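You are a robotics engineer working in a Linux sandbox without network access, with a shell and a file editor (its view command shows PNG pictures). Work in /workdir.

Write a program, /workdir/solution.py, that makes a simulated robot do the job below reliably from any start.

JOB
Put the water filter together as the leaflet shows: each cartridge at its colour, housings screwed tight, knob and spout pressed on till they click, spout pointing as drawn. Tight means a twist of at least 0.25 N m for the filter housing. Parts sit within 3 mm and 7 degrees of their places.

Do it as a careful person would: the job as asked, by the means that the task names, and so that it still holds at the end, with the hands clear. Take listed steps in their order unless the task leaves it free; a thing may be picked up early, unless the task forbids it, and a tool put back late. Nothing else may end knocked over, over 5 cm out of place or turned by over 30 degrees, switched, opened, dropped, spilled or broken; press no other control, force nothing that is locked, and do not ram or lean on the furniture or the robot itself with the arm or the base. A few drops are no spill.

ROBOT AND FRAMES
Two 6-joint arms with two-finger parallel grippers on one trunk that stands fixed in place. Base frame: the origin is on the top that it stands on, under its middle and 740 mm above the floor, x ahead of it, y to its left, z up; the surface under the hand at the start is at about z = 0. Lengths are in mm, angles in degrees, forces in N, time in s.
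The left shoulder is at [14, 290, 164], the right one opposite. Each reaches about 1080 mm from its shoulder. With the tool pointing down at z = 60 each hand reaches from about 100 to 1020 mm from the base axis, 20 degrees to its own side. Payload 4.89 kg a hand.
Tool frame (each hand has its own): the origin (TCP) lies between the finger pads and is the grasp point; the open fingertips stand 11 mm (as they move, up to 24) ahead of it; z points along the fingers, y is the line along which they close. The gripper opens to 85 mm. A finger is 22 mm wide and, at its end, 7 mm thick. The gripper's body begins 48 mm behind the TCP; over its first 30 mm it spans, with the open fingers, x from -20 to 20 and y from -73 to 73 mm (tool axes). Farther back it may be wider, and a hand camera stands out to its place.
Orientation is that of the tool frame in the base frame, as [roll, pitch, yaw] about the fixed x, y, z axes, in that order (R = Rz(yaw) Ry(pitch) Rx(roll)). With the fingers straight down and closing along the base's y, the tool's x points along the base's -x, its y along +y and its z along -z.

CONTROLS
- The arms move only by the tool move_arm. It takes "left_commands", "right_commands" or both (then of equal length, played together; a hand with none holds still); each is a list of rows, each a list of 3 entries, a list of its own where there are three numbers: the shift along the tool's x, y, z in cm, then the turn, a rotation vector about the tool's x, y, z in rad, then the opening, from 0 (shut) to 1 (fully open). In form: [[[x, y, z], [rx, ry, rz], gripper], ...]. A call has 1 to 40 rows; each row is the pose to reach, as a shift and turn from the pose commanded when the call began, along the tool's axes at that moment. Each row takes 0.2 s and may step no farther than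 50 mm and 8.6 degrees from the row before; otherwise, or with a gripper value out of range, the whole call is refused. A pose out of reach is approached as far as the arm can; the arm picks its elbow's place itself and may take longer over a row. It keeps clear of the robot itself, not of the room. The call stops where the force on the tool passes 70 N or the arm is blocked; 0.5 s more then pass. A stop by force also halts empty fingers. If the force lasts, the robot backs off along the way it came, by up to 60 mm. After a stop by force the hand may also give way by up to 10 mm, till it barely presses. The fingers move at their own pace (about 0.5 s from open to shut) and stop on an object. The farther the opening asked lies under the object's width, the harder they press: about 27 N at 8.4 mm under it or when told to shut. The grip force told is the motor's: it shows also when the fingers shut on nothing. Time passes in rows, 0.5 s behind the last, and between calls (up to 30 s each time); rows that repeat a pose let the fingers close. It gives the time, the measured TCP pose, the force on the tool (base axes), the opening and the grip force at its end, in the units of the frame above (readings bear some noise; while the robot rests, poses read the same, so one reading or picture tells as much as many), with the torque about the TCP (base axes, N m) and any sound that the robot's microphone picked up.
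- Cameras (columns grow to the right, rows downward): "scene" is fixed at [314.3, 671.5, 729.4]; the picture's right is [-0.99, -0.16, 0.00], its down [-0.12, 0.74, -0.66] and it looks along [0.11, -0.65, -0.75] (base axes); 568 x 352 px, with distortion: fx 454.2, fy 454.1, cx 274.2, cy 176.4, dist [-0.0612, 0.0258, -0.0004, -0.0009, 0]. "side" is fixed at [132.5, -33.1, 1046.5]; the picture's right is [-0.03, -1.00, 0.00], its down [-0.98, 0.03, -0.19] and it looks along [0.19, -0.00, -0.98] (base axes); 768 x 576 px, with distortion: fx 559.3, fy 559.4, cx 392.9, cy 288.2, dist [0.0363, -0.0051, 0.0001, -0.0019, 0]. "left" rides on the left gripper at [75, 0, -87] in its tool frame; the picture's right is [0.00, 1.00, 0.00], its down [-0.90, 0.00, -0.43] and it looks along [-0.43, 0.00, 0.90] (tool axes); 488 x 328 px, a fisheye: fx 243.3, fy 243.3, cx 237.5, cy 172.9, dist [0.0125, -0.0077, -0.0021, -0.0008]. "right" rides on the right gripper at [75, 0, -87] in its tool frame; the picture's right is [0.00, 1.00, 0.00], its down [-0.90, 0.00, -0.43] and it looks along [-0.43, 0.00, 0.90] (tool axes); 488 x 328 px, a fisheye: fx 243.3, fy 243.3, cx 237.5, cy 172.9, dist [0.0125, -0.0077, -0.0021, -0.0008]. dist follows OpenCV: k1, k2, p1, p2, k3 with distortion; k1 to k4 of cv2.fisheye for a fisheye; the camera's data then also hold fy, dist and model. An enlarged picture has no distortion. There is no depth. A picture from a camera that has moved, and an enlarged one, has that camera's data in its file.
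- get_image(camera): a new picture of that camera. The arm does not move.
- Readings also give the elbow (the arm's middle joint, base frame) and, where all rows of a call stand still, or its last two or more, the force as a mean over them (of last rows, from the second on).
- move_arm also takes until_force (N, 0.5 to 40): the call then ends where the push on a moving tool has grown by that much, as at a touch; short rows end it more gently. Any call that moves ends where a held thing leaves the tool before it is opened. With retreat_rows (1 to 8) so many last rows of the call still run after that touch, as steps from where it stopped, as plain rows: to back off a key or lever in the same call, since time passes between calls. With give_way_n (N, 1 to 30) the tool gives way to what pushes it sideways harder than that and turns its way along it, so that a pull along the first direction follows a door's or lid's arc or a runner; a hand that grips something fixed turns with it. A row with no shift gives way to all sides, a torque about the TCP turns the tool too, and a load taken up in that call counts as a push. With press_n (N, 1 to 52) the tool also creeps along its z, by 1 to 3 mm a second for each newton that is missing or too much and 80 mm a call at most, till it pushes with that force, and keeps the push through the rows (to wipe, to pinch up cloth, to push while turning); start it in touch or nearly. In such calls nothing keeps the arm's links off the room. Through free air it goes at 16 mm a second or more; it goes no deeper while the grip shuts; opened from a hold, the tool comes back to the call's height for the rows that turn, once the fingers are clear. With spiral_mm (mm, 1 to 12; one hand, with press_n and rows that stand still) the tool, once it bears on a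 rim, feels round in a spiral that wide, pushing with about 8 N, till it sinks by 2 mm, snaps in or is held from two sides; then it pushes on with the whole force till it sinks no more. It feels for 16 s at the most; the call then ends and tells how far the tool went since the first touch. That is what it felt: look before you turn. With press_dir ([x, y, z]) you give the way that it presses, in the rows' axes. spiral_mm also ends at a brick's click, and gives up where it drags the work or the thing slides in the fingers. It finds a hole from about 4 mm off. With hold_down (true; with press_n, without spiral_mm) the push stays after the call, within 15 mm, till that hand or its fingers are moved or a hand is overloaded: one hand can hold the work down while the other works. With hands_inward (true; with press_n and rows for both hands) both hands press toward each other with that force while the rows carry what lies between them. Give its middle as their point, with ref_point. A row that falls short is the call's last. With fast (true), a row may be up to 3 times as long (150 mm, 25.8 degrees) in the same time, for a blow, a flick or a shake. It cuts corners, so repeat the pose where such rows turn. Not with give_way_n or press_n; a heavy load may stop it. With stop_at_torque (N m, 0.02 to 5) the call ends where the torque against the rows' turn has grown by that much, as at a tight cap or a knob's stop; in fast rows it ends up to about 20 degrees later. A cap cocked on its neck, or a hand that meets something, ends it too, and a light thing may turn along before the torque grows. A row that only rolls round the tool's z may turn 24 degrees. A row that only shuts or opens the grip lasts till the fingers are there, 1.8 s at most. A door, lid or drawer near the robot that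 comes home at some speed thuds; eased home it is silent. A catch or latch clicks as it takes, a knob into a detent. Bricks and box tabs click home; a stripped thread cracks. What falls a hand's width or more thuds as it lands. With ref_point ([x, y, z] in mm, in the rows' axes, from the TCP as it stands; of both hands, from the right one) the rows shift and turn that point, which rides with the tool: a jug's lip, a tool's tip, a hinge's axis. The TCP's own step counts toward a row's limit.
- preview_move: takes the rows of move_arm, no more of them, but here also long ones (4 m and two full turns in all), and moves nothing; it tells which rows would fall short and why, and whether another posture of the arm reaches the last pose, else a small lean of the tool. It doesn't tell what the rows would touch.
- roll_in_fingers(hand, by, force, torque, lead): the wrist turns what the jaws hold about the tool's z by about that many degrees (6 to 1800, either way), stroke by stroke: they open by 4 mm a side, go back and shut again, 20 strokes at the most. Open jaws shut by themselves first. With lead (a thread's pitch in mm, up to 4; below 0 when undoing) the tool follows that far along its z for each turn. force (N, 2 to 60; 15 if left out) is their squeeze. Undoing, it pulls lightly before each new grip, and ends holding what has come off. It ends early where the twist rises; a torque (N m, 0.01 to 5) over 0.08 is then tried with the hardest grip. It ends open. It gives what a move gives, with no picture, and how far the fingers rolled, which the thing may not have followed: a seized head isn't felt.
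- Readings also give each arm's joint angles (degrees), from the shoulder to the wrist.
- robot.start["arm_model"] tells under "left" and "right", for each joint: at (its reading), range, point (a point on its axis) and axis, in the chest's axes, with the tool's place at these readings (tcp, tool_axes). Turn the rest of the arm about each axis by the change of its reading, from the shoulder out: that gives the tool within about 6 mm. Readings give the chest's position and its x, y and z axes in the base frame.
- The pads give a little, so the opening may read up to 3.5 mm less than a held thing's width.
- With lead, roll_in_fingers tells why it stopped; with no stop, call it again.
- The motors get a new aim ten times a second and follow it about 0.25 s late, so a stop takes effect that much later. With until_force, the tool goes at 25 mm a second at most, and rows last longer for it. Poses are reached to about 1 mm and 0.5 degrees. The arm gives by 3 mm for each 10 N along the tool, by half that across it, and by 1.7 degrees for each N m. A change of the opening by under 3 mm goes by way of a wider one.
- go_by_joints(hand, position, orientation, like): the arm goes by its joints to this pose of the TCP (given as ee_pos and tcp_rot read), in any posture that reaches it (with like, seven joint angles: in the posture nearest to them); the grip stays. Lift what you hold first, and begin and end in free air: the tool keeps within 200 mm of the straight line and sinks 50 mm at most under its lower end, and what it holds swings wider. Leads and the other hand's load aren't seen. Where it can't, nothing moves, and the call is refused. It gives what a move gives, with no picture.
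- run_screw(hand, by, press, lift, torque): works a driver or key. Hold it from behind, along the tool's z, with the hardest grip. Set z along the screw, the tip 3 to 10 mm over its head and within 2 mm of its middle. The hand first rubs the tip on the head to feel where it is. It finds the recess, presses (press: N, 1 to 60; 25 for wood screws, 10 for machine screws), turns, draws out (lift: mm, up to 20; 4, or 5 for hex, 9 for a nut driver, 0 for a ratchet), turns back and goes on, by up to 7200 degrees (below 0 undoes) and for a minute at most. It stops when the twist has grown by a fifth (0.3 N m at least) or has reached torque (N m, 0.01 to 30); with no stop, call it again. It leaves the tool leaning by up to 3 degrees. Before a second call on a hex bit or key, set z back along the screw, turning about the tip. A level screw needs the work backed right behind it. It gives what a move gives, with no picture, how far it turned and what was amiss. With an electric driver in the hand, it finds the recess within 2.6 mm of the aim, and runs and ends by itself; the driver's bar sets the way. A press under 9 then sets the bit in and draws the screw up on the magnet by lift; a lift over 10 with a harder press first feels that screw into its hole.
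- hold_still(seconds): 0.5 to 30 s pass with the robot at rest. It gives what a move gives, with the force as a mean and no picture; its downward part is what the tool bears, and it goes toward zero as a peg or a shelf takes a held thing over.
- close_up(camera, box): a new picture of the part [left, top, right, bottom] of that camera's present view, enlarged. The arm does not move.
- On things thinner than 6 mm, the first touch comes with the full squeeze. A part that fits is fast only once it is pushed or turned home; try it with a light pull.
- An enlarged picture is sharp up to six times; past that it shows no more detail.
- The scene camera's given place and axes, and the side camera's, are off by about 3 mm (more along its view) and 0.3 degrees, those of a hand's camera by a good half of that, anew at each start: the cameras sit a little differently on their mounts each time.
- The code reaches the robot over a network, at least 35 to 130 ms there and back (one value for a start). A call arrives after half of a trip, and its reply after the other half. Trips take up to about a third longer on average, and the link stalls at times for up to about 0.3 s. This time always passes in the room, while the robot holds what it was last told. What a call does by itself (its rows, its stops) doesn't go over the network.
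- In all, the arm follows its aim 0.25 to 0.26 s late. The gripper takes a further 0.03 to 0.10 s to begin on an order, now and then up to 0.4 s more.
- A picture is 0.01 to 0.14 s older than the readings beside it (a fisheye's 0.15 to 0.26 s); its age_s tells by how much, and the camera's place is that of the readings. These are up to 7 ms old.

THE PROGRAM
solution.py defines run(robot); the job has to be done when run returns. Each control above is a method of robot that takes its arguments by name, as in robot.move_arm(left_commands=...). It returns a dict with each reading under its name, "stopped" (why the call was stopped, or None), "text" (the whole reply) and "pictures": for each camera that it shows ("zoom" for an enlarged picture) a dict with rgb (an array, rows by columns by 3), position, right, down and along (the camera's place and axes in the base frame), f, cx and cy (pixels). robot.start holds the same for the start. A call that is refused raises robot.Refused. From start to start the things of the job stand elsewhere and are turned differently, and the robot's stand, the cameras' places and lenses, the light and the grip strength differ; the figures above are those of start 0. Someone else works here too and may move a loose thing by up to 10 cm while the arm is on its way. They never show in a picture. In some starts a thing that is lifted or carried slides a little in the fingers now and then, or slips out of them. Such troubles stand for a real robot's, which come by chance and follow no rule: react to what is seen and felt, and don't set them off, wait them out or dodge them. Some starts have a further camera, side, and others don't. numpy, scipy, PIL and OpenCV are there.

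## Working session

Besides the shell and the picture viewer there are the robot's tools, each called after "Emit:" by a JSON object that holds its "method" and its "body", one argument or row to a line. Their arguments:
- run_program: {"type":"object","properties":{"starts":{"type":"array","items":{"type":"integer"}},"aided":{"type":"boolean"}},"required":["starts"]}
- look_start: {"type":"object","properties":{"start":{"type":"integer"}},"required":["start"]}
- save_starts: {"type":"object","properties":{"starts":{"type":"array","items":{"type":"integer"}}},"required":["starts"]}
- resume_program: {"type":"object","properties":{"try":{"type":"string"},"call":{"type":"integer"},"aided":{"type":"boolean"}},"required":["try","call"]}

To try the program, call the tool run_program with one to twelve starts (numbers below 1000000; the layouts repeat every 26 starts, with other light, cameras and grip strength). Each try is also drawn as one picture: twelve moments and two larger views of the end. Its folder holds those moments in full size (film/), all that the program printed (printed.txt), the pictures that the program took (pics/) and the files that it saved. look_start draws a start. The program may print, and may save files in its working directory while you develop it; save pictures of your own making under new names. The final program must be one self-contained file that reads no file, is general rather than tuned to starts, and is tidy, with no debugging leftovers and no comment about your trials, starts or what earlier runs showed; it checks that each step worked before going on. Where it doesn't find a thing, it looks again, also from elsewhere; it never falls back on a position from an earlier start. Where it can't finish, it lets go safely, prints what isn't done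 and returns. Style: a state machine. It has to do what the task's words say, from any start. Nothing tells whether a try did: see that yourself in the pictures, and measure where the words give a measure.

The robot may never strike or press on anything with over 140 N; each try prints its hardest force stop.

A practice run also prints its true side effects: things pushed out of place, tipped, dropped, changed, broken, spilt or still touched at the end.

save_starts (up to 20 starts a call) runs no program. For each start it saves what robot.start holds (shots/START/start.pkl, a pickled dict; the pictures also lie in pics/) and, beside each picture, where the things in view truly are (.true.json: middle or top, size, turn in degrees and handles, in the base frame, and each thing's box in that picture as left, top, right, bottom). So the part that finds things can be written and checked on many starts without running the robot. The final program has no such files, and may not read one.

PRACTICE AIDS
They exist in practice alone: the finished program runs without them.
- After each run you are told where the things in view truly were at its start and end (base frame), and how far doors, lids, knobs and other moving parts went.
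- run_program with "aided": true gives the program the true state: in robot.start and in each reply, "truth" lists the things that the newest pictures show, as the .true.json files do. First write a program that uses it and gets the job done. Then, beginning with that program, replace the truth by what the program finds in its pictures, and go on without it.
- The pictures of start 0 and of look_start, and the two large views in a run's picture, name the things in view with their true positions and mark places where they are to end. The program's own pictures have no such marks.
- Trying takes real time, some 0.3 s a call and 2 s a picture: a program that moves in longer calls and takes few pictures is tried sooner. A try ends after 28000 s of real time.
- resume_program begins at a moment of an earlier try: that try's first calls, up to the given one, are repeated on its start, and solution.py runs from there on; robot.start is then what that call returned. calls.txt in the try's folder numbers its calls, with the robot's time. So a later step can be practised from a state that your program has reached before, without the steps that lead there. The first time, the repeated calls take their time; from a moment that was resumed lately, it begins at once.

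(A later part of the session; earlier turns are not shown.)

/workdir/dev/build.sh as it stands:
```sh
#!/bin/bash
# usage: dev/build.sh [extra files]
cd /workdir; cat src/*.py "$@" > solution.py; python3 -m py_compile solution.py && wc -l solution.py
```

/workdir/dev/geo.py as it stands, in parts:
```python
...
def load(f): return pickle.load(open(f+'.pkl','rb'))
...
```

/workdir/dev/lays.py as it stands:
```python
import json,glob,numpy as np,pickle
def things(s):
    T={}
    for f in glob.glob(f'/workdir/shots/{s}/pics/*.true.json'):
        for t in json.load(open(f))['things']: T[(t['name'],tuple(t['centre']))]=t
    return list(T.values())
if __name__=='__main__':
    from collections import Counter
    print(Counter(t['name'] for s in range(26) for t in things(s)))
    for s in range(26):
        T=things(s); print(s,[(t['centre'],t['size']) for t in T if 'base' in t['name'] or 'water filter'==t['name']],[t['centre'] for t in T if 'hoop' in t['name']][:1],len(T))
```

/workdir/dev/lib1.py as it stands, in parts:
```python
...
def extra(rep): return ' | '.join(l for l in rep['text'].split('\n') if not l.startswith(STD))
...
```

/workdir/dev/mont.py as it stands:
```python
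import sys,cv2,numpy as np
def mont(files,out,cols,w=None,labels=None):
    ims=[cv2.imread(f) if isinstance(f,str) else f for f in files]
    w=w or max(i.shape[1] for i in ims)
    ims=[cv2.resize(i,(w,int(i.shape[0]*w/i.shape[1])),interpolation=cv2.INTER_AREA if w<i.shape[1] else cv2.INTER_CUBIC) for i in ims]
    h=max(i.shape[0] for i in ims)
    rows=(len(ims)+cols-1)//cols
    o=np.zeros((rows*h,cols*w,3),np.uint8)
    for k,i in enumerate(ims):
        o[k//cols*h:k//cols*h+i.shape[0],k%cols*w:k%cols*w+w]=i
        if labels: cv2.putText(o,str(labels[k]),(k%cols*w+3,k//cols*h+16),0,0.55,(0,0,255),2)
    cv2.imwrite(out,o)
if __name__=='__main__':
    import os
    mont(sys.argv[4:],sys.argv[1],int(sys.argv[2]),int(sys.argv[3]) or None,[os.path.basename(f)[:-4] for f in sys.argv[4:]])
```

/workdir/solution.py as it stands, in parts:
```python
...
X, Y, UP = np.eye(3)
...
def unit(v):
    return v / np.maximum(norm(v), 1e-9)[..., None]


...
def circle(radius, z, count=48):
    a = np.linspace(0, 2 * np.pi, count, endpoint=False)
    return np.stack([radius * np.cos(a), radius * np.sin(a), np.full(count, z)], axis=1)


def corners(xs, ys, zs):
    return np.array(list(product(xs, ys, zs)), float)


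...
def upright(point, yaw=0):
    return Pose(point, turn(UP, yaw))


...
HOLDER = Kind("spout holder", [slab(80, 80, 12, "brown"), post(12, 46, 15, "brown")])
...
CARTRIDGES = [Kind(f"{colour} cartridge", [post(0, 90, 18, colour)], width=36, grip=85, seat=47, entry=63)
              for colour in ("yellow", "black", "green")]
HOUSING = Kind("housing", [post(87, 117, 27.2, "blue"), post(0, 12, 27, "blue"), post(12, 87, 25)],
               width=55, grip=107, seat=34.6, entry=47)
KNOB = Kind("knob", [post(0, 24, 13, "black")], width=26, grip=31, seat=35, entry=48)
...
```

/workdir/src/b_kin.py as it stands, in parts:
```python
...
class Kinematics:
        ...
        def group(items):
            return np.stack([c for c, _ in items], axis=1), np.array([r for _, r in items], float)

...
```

Emit:
{"method": "run_program", "body": {
  "starts": [1,9,12,17,21,25,30,44],
  "aided": true
}}

```text
start 1: the program ran to its end; ended at 6 s after 5 calls; force stops 0; side effects: none; picture: runs/013_start1/film.png
truly, at the start (base frame, mm): filter seal middle [276.0, 183.0, 20.0], turned 70.0 degrees; sediment cartridge middle [459.0, 297.0, 45.0], turned -116.0 degrees; filter seal middle [250.0, 113.0, 20.0], turned 70.0 degrees; carbon cartridge middle [364.0, 296.0, 45.0], turned -101.0 degrees; filter seal middle [225.0, 42.0, 20.0], turned 70.0 degrees; mineral cartridge middle [426.0, 365.0, 45.0], turned -71.0 degrees; filter housing middle [204.0, -219.0, 59.0], turned 5.0 degrees; filter housing middle [326.0, -338.0, 59.0], turned 22.0 degrees; filter housing middle [290.0, -166.0, 59.0], turned -64.0 degrees; filter spout middle [495.0, -338.0, 101.0], turned -71.0 degrees; filter tap knob middle [166.0, -60.0, 12.0], turned -107.0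 degrees; spout holder middle [486.0, -310.0, 23.0], turned -96.0 degrees; water filter leaflet middle [631.0, 15.0, 133.0], turned -83.0 degrees; tall plate hoop middle [506.0, -580.0, 64.0], turned -90.0 degrees; tall plate hoop middle [464.0, -580.0, 64.0], turned -90.0 degrees; tall plate hoop middle [422.0, -580.0, 64.0], turned -90.0 degrees
truly, at the end (base frame, mm): filter seal middle [276.0, 183.0, 20.0], turned 70.0 degrees; sediment cartridge middle [459.0, 297.0, 45.0], turned -116.0 degrees; filter seal middle [250.0, 113.0, 20.0], turned 70.0 degrees; carbon cartridge middle [364.0, 296.0, 45.0], turned -101.0 degrees; filter seal middle [225.0, 42.0, 20.0], turned 70.0 degrees; mineral cartridge middle [426.0, 365.0, 45.0], turned -71.0 degrees; filter housing middle [204.0, -219.0, 59.0], turned 5.0 degrees; filter housing middle [326.0, -338.0, 59.0], turned 22.0 degrees; filter housing middle [290.0, -166.0, 59.0], turned -64.0 degrees; filter spout middle [495.0, -338.0, 101.0], turned -71.0 degrees; filter tap knob middle [166.0, -60.0, 12.0], turned -107.0 degrees
no base
real 5.786898851394653 6.0

start 9: the program ran to its end; ended at 39 s after 34 calls; force stops 0; side effects: none; picture: runs/013_start9/film.png
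truly, at the start (base frame, mm): filter seal middle [209.0, 188.0, 20.0], turned 78.0 degrees; sediment cartridge middle [474.0, 353.0, 45.0], turned 133.0 degrees; filter seal middle [194.0, 115.0, 20.0], turned 78.0 degrees; carbon cartridge middle [380.0, 315.0, 45.0], turned -133.0 degrees; filter seal middle [178.0, 41.0, 20.0], turned 78.0 degrees; mineral cartridge middle [297.0, 349.0, 45.0], turned 6.0 degrees; filter housing middle [255.0, -201.0, 59.0], turned 42.0 degrees; filter housing middle [317.0, -345.0, 59.0], turned -178.0 degrees; filter housing middle [352.0, -150.0, 59.0], turned 87.0 degrees; filter spout middle [458.0, -225.0, 101.0], turned -89.0 degrees; filter tap knob middle [89.0, 48.0, 12.0], turned 81.0 degrees; water filter leaflet middle [619.0, 100.0, 133.0], turned -90.0 degrees; spout holder middle [458.0, -196.0, 23.0], turned -114.0 degrees; water filter base middle [363.0, 80.0, 32.0], turned -90.0 degrees; tall plate hoop middle [456.0, -530.0, 64.0], turned -90.0 degrees
truly, at the end (base frame, mm): filter seal middle [209.0, 188.0, 20.0], turned 78.0 degrees; sediment cartridge middle [474.0, 353.0, 45.0], turned 133.0 degrees; filter seal middle [194.0, 115.0, 20.0], turned 78.0 degrees; carbon cartridge middle [380.0, 315.0, 45.0], turned -133.0 degrees; filter seal middle [178.0, 41.0, 20.0], turned 78.0 degrees; mineral cartridge middle [297.0, 349.0, 45.0], turned 6.0 degrees; filter housing middle [255.0, -201.0, 59.0], turned 42.0 degrees; filter housing middle [317.0, -345.0, 59.0], turned -178.0 degrees; filter housing middle [352.0, -150.0, 59.0], turned 87.0 degrees; filter spout middle [458.0, -225.0, 101.0], turned -89.0 degrees; filter tap knob middle [89.0, 48.0, 12.0], turned 81.0 degrees
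real 44.62317776679993 38.6

start 12: the program ran to its end; ended at 6 s after 5 calls; force stops 0; side effects: none; picture: runs/013_start12/film.png
truly, at the start (base frame, mm): filter seal middle [259.0, 165.0, 20.0], turned 90.0 degrees; sediment cartridge middle [442.0, 408.0, 45.0], turned -102.0 degrees; filter seal middle [259.0, 90.0, 20.0], turned 90.0 degrees; carbon cartridge middle [379.0, 296.0, 45.0], turned -99.0 degrees; filter seal middle [258.0, 15.0, 20.0], turned 90.0 degrees; mineral cartridge middle [266.0, 315.0, 45.0], turned -30.0 degrees; filter housing middle [190.0, -183.0, 59.0], turned -116.0 degrees; filter housing middle [308.0, -323.0, 59.0], turned 70.0 degrees; filter housing middle [298.0, -202.0, 59.0], turned -107.0 degrees; filter spout middle [615.0, -304.0, 101.0], turned -62.0 degrees; filter tap knob middle [188.0, -5.0, 12.0], turned 116.0 degrees; spout holder middle [602.0, -278.0, 23.0], turned -87.0 degrees; water filter leaflet middle [631.0, 14.0, 133.0], turned -101.0 degrees; tall plate hoop middle [506.0, -580.0, 64.0], turned -90.0 degrees; water filter base middle [413.0, 30.0, 32.0], turned -90.0 degrees; tall plate hoop middle [464.0, -580.0, 64.0], turned -90.0 degrees
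truly, at the end (base frame, mm): filter seal middle [259.0, 165.0, 20.0], turned 90.0 degrees; sediment cartridge middle [442.0, 408.0, 45.0], turned -102.0 degrees; filter seal middle [259.0, 90.0, 20.0], turned 90.0 degrees; carbon cartridge middle [379.0, 296.0, 45.0], turned -99.0 degrees; filter seal middle [258.0, 15.0, 20.0], turned 90.0 degrees; mineral cartridge middle [266.0, 315.0, 45.0], turned -30.0 degrees; filter housing middle [190.0, -183.0, 59.0], turned -116.0 degrees; filter housing middle [308.0, -323.0, 59.0], turned 70.0 degrees; filter housing middle [298.0, -202.0, 59.0], turned -107.0 degrees; filter spout middle [615.0, -304.0, 101.0], turned -62.0 degrees; filter tap knob middle [188.0, -5.0, 12.0], turned 116.0 degrees
no base
real 6.013325929641724 6.3

start 17: the program ran to its end; ended at 40 s after 34 calls; force stops 0; side effects: none; picture: runs/013_start17/film.png
truly, at the start (base frame, mm): filter seal middle [146.0, 119.0, 20.0], turned 117.0 degrees; sediment cartridge middle [339.0, 352.0, 45.0], turned 95.0 degrees; filter seal middle [180.0, 52.0, 20.0], turned 117.0 degrees; carbon cartridge middle [444.0, 362.0, 45.0], turned 69.0 degrees; filter seal middle [214.0, -15.0, 20.0], turned 117.0 degrees; mineral cartridge middle [178.0, 241.0, 45.0], turned -74.0 degrees; filter housing middle [185.0, -207.0, 59.0], turned -89.0 degrees; filter housing middle [307.0, -306.0, 59.0], turned -20.0 degrees; filter housing middle [401.0, -180.0, 59.0], turned -167.0 degrees; filter spout middle [545.0, -235.0, 101.0], turned -80.0 degrees; filter tap knob middle [197.0, -118.0, 12.0], turned -18.0 degrees; water filter leaflet middle [607.0, 160.0, 133.0], turned -90.0 degrees; tall plate hoop middle [456.0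, -530.0, 64.0], turned -90.0 degrees; tall plate hoop middle [414.0, -530.0, 64.0], turned -90.0 degrees; tall plate hoop middle [372.0, -530.0, 64.0], turned -90.0 degrees; water filter base middle [363.0, 80.0, 32.0], turned -90.0 degrees
truly, at the end (base frame, mm): filter seal middle [146.0, 119.0, 20.0], turned 117.0 degrees; sediment cartridge middle [339.0, 352.0, 45.0], turned 95.0 degrees; filter seal middle [180.0, 52.0, 20.0], turned 117.0 degrees; carbon cartridge middle [444.0, 362.0, 45.0], turned 69.0 degrees; filter seal middle [214.0, -15.0, 20.0], turned 117.0 degrees; mineral cartridge middle [178.0, 241.0, 45.0], turned -74.0 degrees; filter housing middle [185.0, -207.0, 59.0], turned -89.0 degrees; filter housing middle [307.0, -306.0, 59.0], turned -20.0 degrees; filter housing middle [401.0, -180.0, 59.0], turned -167.0 degrees; filter spout middle [545.0, -235.0, 101.0], turned -80.0 degrees; filter tap knob middle [197.0, -118.0, 12.0], turned -18.0 degrees
real 44.81842923164368 40.1

start 21: the program ran to its end; ended at 39 s after 34 calls; force stops 0; side effects: none; picture: runs/013_start21/film.png
truly, at the start (base frame, mm): filter seal middle [180.0, 241.0, 20.0], turned 81.0 degrees; sediment cartridge middle [232.0, 433.0, 45.0], turned 13.0 degrees; filter seal middle [169.0, 167.0, 20.0], turned 81.0 degrees; carbon cartridge middle [431.0, 393.0, 45.0], turned 137.0 degrees; filter seal middle [157.0, 92.0, 20.0], turned 81.0 degrees; mineral cartridge middle [369.0, 311.0, 45.0], turned -32.0 degrees; filter housing middle [111.0, -162.0, 59.0], turned 49.0 degrees; filter housing middle [304.0, -267.0, 59.0], turned 78.0 degrees; filter housing middle [315.0, -161.0, 59.0], turned 77.0 degrees; filter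 spout middle [477.0, -215.0, 101.0], turned -68.0 degrees; filter tap knob middle [78.0, 59.0, 12.0], turned -43.0 degrees; water filter leaflet middle [537.0, 103.0, 133.0], turned -85.0 degrees; spout holder middle [466.0, -188.0, 23.0], turned -93.0 degrees; water filter base middle [313.0, 80.0, 32.0], turned -90.0 degrees
truly, at the end (base frame, mm): filter seal middle [180.0, 241.0, 20.0], turned 81.0 degrees; sediment cartridge middle [232.0, 433.0, 45.0], turned 13.0 degrees; filter seal middle [169.0, 167.0, 20.0], turned 81.0 degrees; carbon cartridge middle [431.0, 393.0, 45.0], turned 137.0 degrees; filter seal middle [157.0, 92.0, 20.0], turned 81.0 degrees; mineral cartridge middle [369.0, 311.0, 45.0], turned -32.0 degrees; filter housing middle [111.0, -162.0, 59.0], turned 49.0 degrees; filter housing middle [304.0, -267.0, 59.0], turned 78.0 degrees; filter housing middle [315.0, -161.0, 59.0], turned 77.0 degrees; filter spout middle [477.0, -215.0, 101.0], turned -68.0 degrees; filter tap knob middle [78.0, 59.0, 12.0], turned -43.0 degrees
real 43.18133783340454 39.3

start 25: the program ran to its end; ended at 39 s after 34 calls; force stops 0; side effects: none; picture: runs/013_start25/film.png
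truly, at the start (base frame, mm): filter seal middle [129.0, 298.0, 20.0], turned 96.0 degrees; sediment cartridge middle [322.0, 464.0, 45.0], turned 167.0 degrees; filter seal middle [137.0, 223.0, 20.0], turned 96.0 degrees; carbon cartridge middle [413.0, 238.0, 45.0], turned 115.0 degrees; filter seal middle [145.0, 149.0, 20.0], turned 96.0 degrees; mineral cartridge middle [219.0, 398.0, 45.0], turned 64.0 degrees; filter housing middle [4.0, 92.0, 59.0], turned -10.0 degrees; filter housing middle [178.0, -138.0, 59.0], turned -60.0 degrees; filter housing middle [199.0, -3.0, 59.0], turned 118.0 degrees; filter spout middle [286.0, -213.0, 101.0], turned -86.0 degrees; filter tap knob middle [127.0, 0.0, 12.0], turned 102.0 degrees; water filter leaflet middle [559.0, 190.0, 133.0], turned -91.0 degrees; water filter base middle [313.0, 180.0, 32.0], turned -90.0 degrees
truly, at the end (base frame, mm): filter seal middle [129.0, 298.0, 20.0], turned 96.0 degrees; sediment cartridge middle [322.0, 464.0, 45.0], turned 167.0 degrees; filter seal middle [137.0, 223.0, 20.0], turned 96.0 degrees; carbon cartridge middle [413.0, 238.0, 45.0], turned 115.0 degrees; filter seal middle [145.0, 149.0, 20.0], turned 96.0 degrees; mineral cartridge middle [219.0, 398.0, 45.0], turned 64.0 degrees; filter housing middle [4.0, 92.0, 59.0], turned -10.0 degrees; filter housing middle [178.0, -138.0, 59.0], turned -60.0 degrees; filter housing middle [199.0, -3.0, 59.0], turned 118.0 degrees; filter spout middle [286.0, -213.0, 101.0], turned -86.0 degrees; filter tap knob middle [127.0, 0.0, 12.0], turned 102.0 degrees
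real 44.80063581466675 39.4

start 30: the program ran to its end; ended at 41 s after 34 calls; force stops 0; side effects: none; picture: runs/013_start30/film.png
truly, at the start (base frame, mm): filter seal middle [275.0, 312.0, 20.0], turned 90.0 degrees; sediment cartridge middle [450.0, 488.0, 45.0], turned 30.0 degrees; filter seal middle [275.0, 237.0, 20.0], turned 90.0 degrees; carbon cartridge middle [506.0, 386.0, 45.0], turned 169.0 degrees; filter seal middle [275.0, 162.0, 20.0], turned 90.0 degrees; mineral cartridge middle [440.0, 398.0, 45.0], turned 166.0 degrees; filter housing middle [203.0, -86.0, 59.0], turned -62.0 degrees; filter housing middle [296.0, -131.0, 59.0], turned 110.0 degrees; filter housing middle [383.0, -73.0, 59.0], turned -173.0 degrees; filter spout middle [581.0, -111.0, 101.0], turned -87.0 degrees; filter tap knob middle [265.0, 10.0, 12.0], turned 170.0 degrees; spout holder middle [580.0, -82.0, 23.0], turned -112.0 degrees; water filter base middle [413.0, 180.0, 32.0], turned -90.0 degrees; water filter leaflet middle [663.0, 230.0, 133.0], turned -90.0 degrees; seal board middle [275.0, 237.0, 9.0], turned -90.0 degrees
truly, at the end (base frame, mm): filter seal middle [275.0, 312.0, 20.0], turned 90.0 degrees; sediment cartridge middle [450.0, 488.0, 45.0], turned 30.0 degrees; filter seal middle [275.0, 237.0, 20.0], turned 90.0 degrees; carbon cartridge middle [506.0, 386.0, 45.0], turned 169.0 degrees; filter seal middle [275.0, 162.0, 20.0], turned 90.0 degrees; mineral cartridge middle [440.0, 398.0, 45.0], turned 166.0 degrees; filter housing middle [203.0, -86.0, 59.0], turned -62.0 degrees; filter housing middle [296.0, -131.0, 59.0], turned 110.0 degrees; filter housing middle [383.0, -73.0, 59.0],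 turned -173.0 degrees; filter spout middle [581.0, -111.0, 101.0], turned -87.0 degrees; filter tap knob middle [265.0, 10.0, 12.0], turned 170.0 degrees
real 44.67689847946167 40.5

start 44: the program ran to its end; ended at 7 s after 5 calls; force stops 0; side effects: none; picture: runs/013_start44/film.png
truly, at the start (base frame, mm): filter seal middle [210.0, 159.0, 20.0], turned 102.0 degrees; sediment cartridge middle [286.0, 337.0, 45.0], turned 21.0 degrees; filter seal middle [226.0, 86.0, 20.0], turned 102.0 degrees; carbon cartridge middle [436.0, 324.0, 45.0], turned -54.0 degrees; filter seal middle [241.0, 12.0, 20.0], turned 102.0 degrees; mineral cartridge middle [192.0, 363.0, 45.0], turned -47.0 degrees; filter housing middle [153.0, -172.0, 59.0], turned 42.0 degrees; filter housing middle [334.0, -280.0, 59.0], turned 167.0 degrees; filter housing middle [312.0, -180.0, 59.0], turned 55.0 degrees; filter spout middle [445.0, -268.0, 101.0], turned -60.0 degrees; filter tap knob middle [74.0, 24.0, 12.0], turned -71.0 degrees; spout holder middle [431.0, -242.0, 23.0], turned -85.0 degrees; water filter leaflet middle [615.0, 19.0, 133.0], turned -92.0 degrees; water filter base middle [363.0, 80.0, 32.0], turned -90.0 degrees; tall plate hoop middle [456.0, -530.0, 64.0], turned -90.0 degrees; tall plate hoop middle [414.0, -530.0, 64.0], turned -90.0 degrees
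truly, at the end (base frame, mm): filter seal middle [210.0, 159.0, 20.0], turned 102.0 degrees; sediment cartridge middle [286.0, 337.0, 45.0], turned 21.0 degrees; filter seal middle [226.0, 86.0, 20.0], turned 102.0 degrees; carbon cartridge middle [436.0, 324.0, 45.0], turned -54.0 degrees; filter seal middle [241.0, 12.0, 20.0], turned 102.0 degrees; mineral cartridge middle [192.0, 363.0, 45.0], turned -47.0 degrees; filter housing middle [153.0, -172.0, 59.0], turned 42.0 degrees; filter housing middle [334.0, -280.0, 59.0], turned 167.0 degrees; filter housing middle [312.0, -180.0, 59.0], turned 55.0 degrees; filter spout middle [445.0, -268.0, 101.0], turned -60.0 degrees; filter tap knob middle [74.0, 24.0, 12.0], turned -71.0 degrees; water filter base middle [363.0, 80.0, 32.0], turned -90.0 degrees
no base
real 5.972796201705933 6.4
```

```bash
cd /workdir && cat > dev/ds.py <<'EOF'
import pickle,glob,sys,re,numpy as np,cv2,json
sys.path.insert(0,'/workdir/dev')
from mont import mont
from lays import things
np.set_printoptions(precision=2,suppress=True,linewidth=180)
def load_src(g):
    for f in sorted(glob.glob('/workdir/src/*.py')): exec(compile(open(f).read(),f,'exec'),g)
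def logs(pat='01[23]'):
    for f in sorted(glob.glob(f'/workdir/runs/{pat}_start*/log.pkl')):
        yield int(re.search(r'start(\d+)',f).group(1)),pickle.load(open(f,'rb'))['log']
def basexy(s):
    T=things(s%26); b=[t['centre'] for t in T if 'base' in t['name']]
    if b: return np.array([b[0][0]-8.5,b[0][1],0])
    h=max([t['centre'] for t in T if 'tall plate' in t['name']]); return np.array([h[0]-93-8.5,h[1]+610,0])
EOF
cat > /tmp/a.py <<'EOF'
from ds import *
ims=[];lab=[]
for s,L in logs():
    for e in L:
        if e['tag']=='survey' and not (s==1 and 1 in lab): ims.append(e['pic']['rgb'][...,::-1].copy()); lab.append(s)
mont(ims[:15],'/tmp/m.png',3,640,lab)
EOF
PYTHONPATH=dev python3 /tmp/a.py
```

```text
Traceback (most recent call last):
  File "/tmp/a.py", line 1, in <module>
    from ds import *
  File "/workdir/dev/ds.py", line 1, in <module>
    import pickle,glob,sys,re,numpy as np,cv2,json
ModuleNotFoundError: No module named 'cv2'
```

View /tmp/m.png

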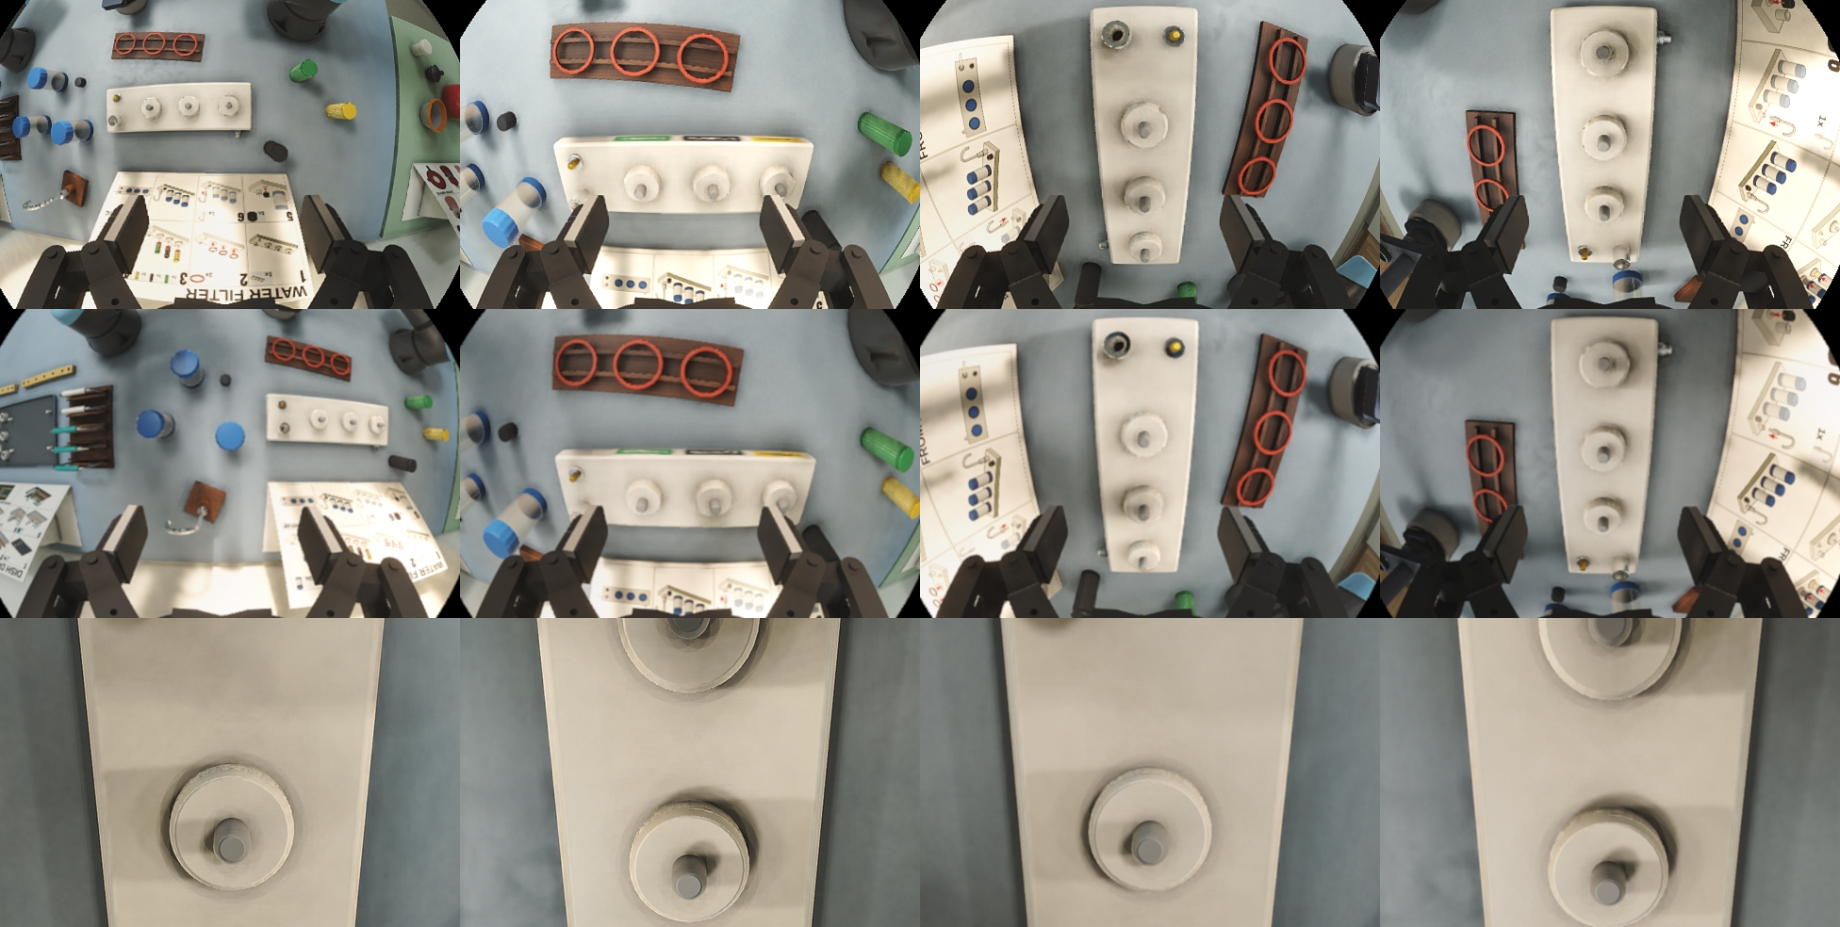

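```bash
cd /workdir && cp /tmp/a.py dev/t.py && python3 dev/t.py && echo ok
```

```text
ok
```

View /tmp/m.png

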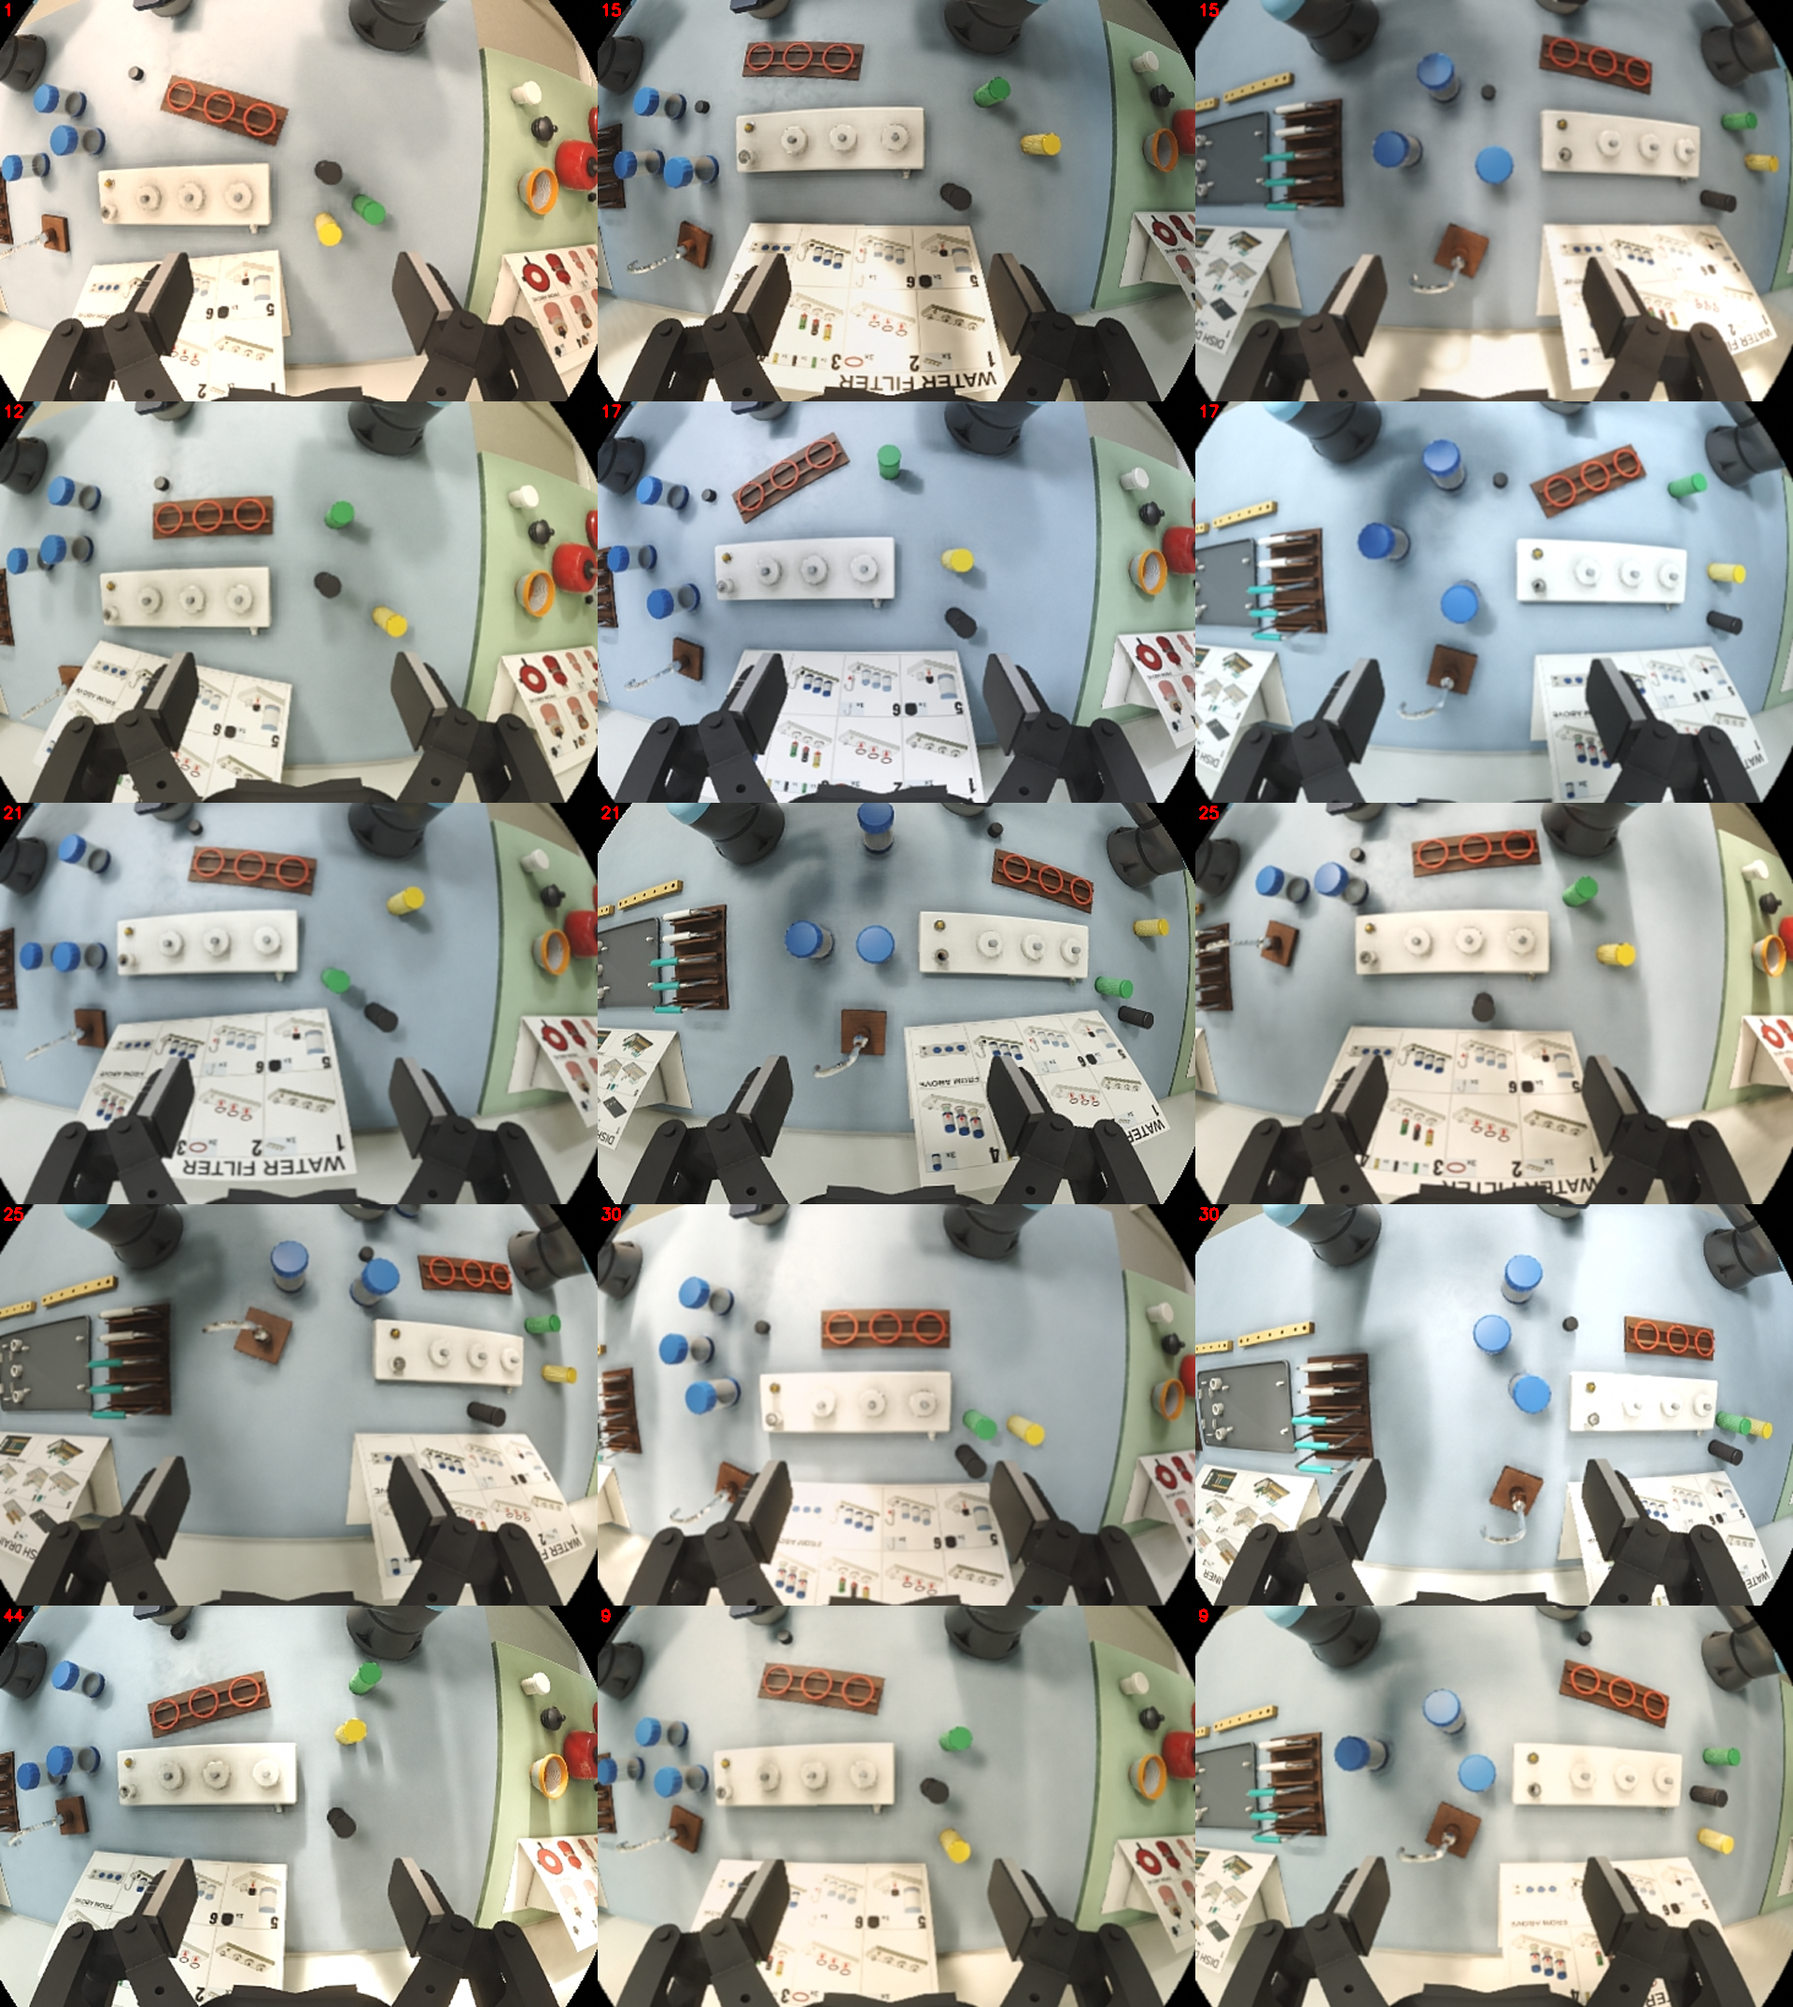

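```bash
cd /workdir
cat > dev/t.py <<'EOF'
from ds import *
load_src(globals())
def proj(c,P):
    R=np.array([c['right'],c['down'],c['along']]); pc=(P-np.array(c['position']))@R.T
    K=np.array([[c['f'],0,c['cx']],[0,c.get('fy',c['f']),c['cy']],[0,0,1]])
    if c.get('model')=='fisheye': return cv2.fisheye.projectPoints(pc.reshape(-1,1,3),np.zeros(3),np.zeros(3),K,np.array(c['dist']))[0].reshape(-1,2)
    return cv2.projectPoints(pc.reshape(-1,1,3),np.zeros(3),np.zeros(3),K,np.array(c.get('dist',[0,0,0,0.])))[0].reshape(-1,2)
KN={'sediment cartridge':CARTRIDGES[0],'carbon cartridge':CARTRIDGES[1],'mineral cartridge':CARTRIDGES[2],'filter housing':HOUSING,'filter tap knob':KNOB,'spout holder':HOLDER}
from collections import defaultdict
D=defaultdict(list)
def pics():
    for s,L in logs():
        for e in L:
            if e['tag']=='survey': yield s,e['pic']
    for s in range(28):
        yield s,pickle.load(open(f'shots/{s}/start.pkl','rb'))['pictures']['side']
for s,p in pics():
    im=np.log(p['rgb']+4.); H,W=im.shape[:2]
    def at(P):
        u=proj(p,P).round().astype(int); ok=(u[:,0]>30)&(u[:,0]<W-30)&(u[:,1]>=0)&(u[:,1]<(200 if 'fish' in p.get('model','') else H)); return im[u[ok,1],u[ok,0]]
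    g=corners(np.linspace(130,480,30),np.linspace(-330,480,40),[0]); tab=at(g); t=np.median(tab,0)
    ch=np.median(tab-tab[:,1:2],0); t=t[1]+ch
    def add(k,v):
        if len(v): v=v-t; D[k].append(np.c_[v.mean(1),v[:,0]-v[:,1],v[:,2]-v[:,1]])
    D['cast'].append(np.array([[t.mean(),ch[0],ch[2]]])); add('table',tab[np.abs(tab-tab[:,1:2]-ch).max(1)<0.2])
    add('base',at(upright(basexy(s),-90)(corners(np.linspace(-150,100,12),[-40,40],[31]))))
    for T in things(s%26):
        c=np.array(T['centre'])
        if T['name'] in KN:
            k=KN[T['name']]; so=k.solids[0]; r=so.half[0]
            if k is HOLDER: add('brown',at(circle(28,12,12)+c*[1,1,0])); continue
            add(k.name+' top',at(np.r_[circle(r*.55,k.height,12)]+c*[1,1,0]))
            if k is not KNOB:
                d=np.array(p['position'])-c; 
                if np.hypot(*d[:2])>0.5*d[2]: add(k.name+' side',at(np.array([c*[1,1,0]+unit(d*[1,1,0])*r+UP*z for z in np.linspace(-.6,.6,8)*so.half[1]+so.pose.p[2]])))
        if T['name']=='filter seal' and 'fish' in p.get('model',''): add('seal',at(circle(26,2,24)+c))
for k,v in D.items():
    m=np.array([np.median(x,0) for x in v]); print('%-22s'%k,len(m),*[' %s %s'%(n,np.percentile(m[:,i],[3,15,50,85,97])) for i,n in enumerate('lab')])
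v=np.concatenate(D['table']); print([np.percentile(v[:,i],[1,5,50,95,99]) for i in range(3)])
EOF
python3 dev/t.py
```

```text
cast                   44  l [4.83 4.9  5.01 5.18 5.28]  a [-0.14 -0.12 -0.07 -0.03  0.02]  b [-0.06 -0.03  0.    0.04  0.09]
table                  44  l [0.01 0.02 0.02 0.03 0.05]  a [-0. -0. -0. -0.  0.]  b [0. 0. 0. 0. 0.]
base                   44  l [0.19 0.26 0.41 0.45 0.5 ]  a [0.04 0.06 0.09 0.12 0.14]  b [-0.1  -0.09 -0.07 -0.05 -0.03]
seal                   48  l [-0.9  -0.74 -0.56 -0.37 -0.31]  a [0.51 0.56 0.66 0.75 0.78]  b [-0.36 -0.32 -0.28 -0.22 -0.19]
yellow cartridge top   40  l [-0.82 -0.26 -0.21 -0.14 -0.03]  a [0.08 0.13 0.22 0.26 0.28]  b [-1.33 -1.31 -1.26 -1.13 -0.07]
black cartridge top    42  l [-1.16 -1.11 -1.06 -0.98 -0.92]  a [0.05 0.08 0.09 0.12 0.13]  b [-0.1  -0.08 -0.07 -0.05 -0.03]
green cartridge top    44  l [-0.66 -0.58 -0.5  -0.4  -0.27]  a [-0.72 -0.7  -0.67 -0.62 -0.48]  b [-0.64 -0.63 -0.59 -0.52 -0.39]
housing top            122  l [-0.84 -0.68 -0.34 -0.15  0.05]  a [-0.54 -0.47 -0.37 -0.24 -0.08]  b [0.14 0.26 0.37 0.45 0.48]
housing side           30  l [-1.   -0.89 -0.84 -0.74 -0.52]  a [-0.39 -0.35 -0.32 -0.27 -0.2 ]  b [0.14 0.37 0.44 0.48 0.51]
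knob top               44  l [-1.21 -0.99 -0.78 -0.4  -0.14]  a [0.01 0.04 0.08 0.1  0.12]  b [-0.08 -0.07 -0.06 -0.04  0.03]
brown                  34  l [-1.08 -1.02 -0.89 -0.7  -0.57]  a [0.09 0.37 0.42 0.45 0.5 ]  b [-0.37 -0.32 -0.27 -0.23 -0.07]
yellow cartridge side  26  l [-0.58 -0.36 -0.02  0.1   0.15]  a [-0.16  0.11  0.16  0.2   0.21]  b [-0.66 -0.6  -0.53 -0.46 -0.23]
black cartridge side   18  l [-1.37 -1.13 -1.04 -0.94 -0.66]  a [-0.21  0.07  0.11  0.13  0.15]  b [-0.25 -0.08 -0.05 -0.02 -0.01]
green cartridge side   14  l [-0.7  -0.46 -0.37 -0.28  0.01]  a [-0.46 -0.43 -0.4  -0.32 -0.06]  b [-0.51 -0.45 -0.42 -0.34 -0.18]
[array([-1.03, -0.56,  0.02,  0.4 ,  0.48]), array([-0.14, -0.06, -0.  ,  0.11,  0.14]), array([-0.12, -0.09,  0.  ,  0.04,  0.08])]
```

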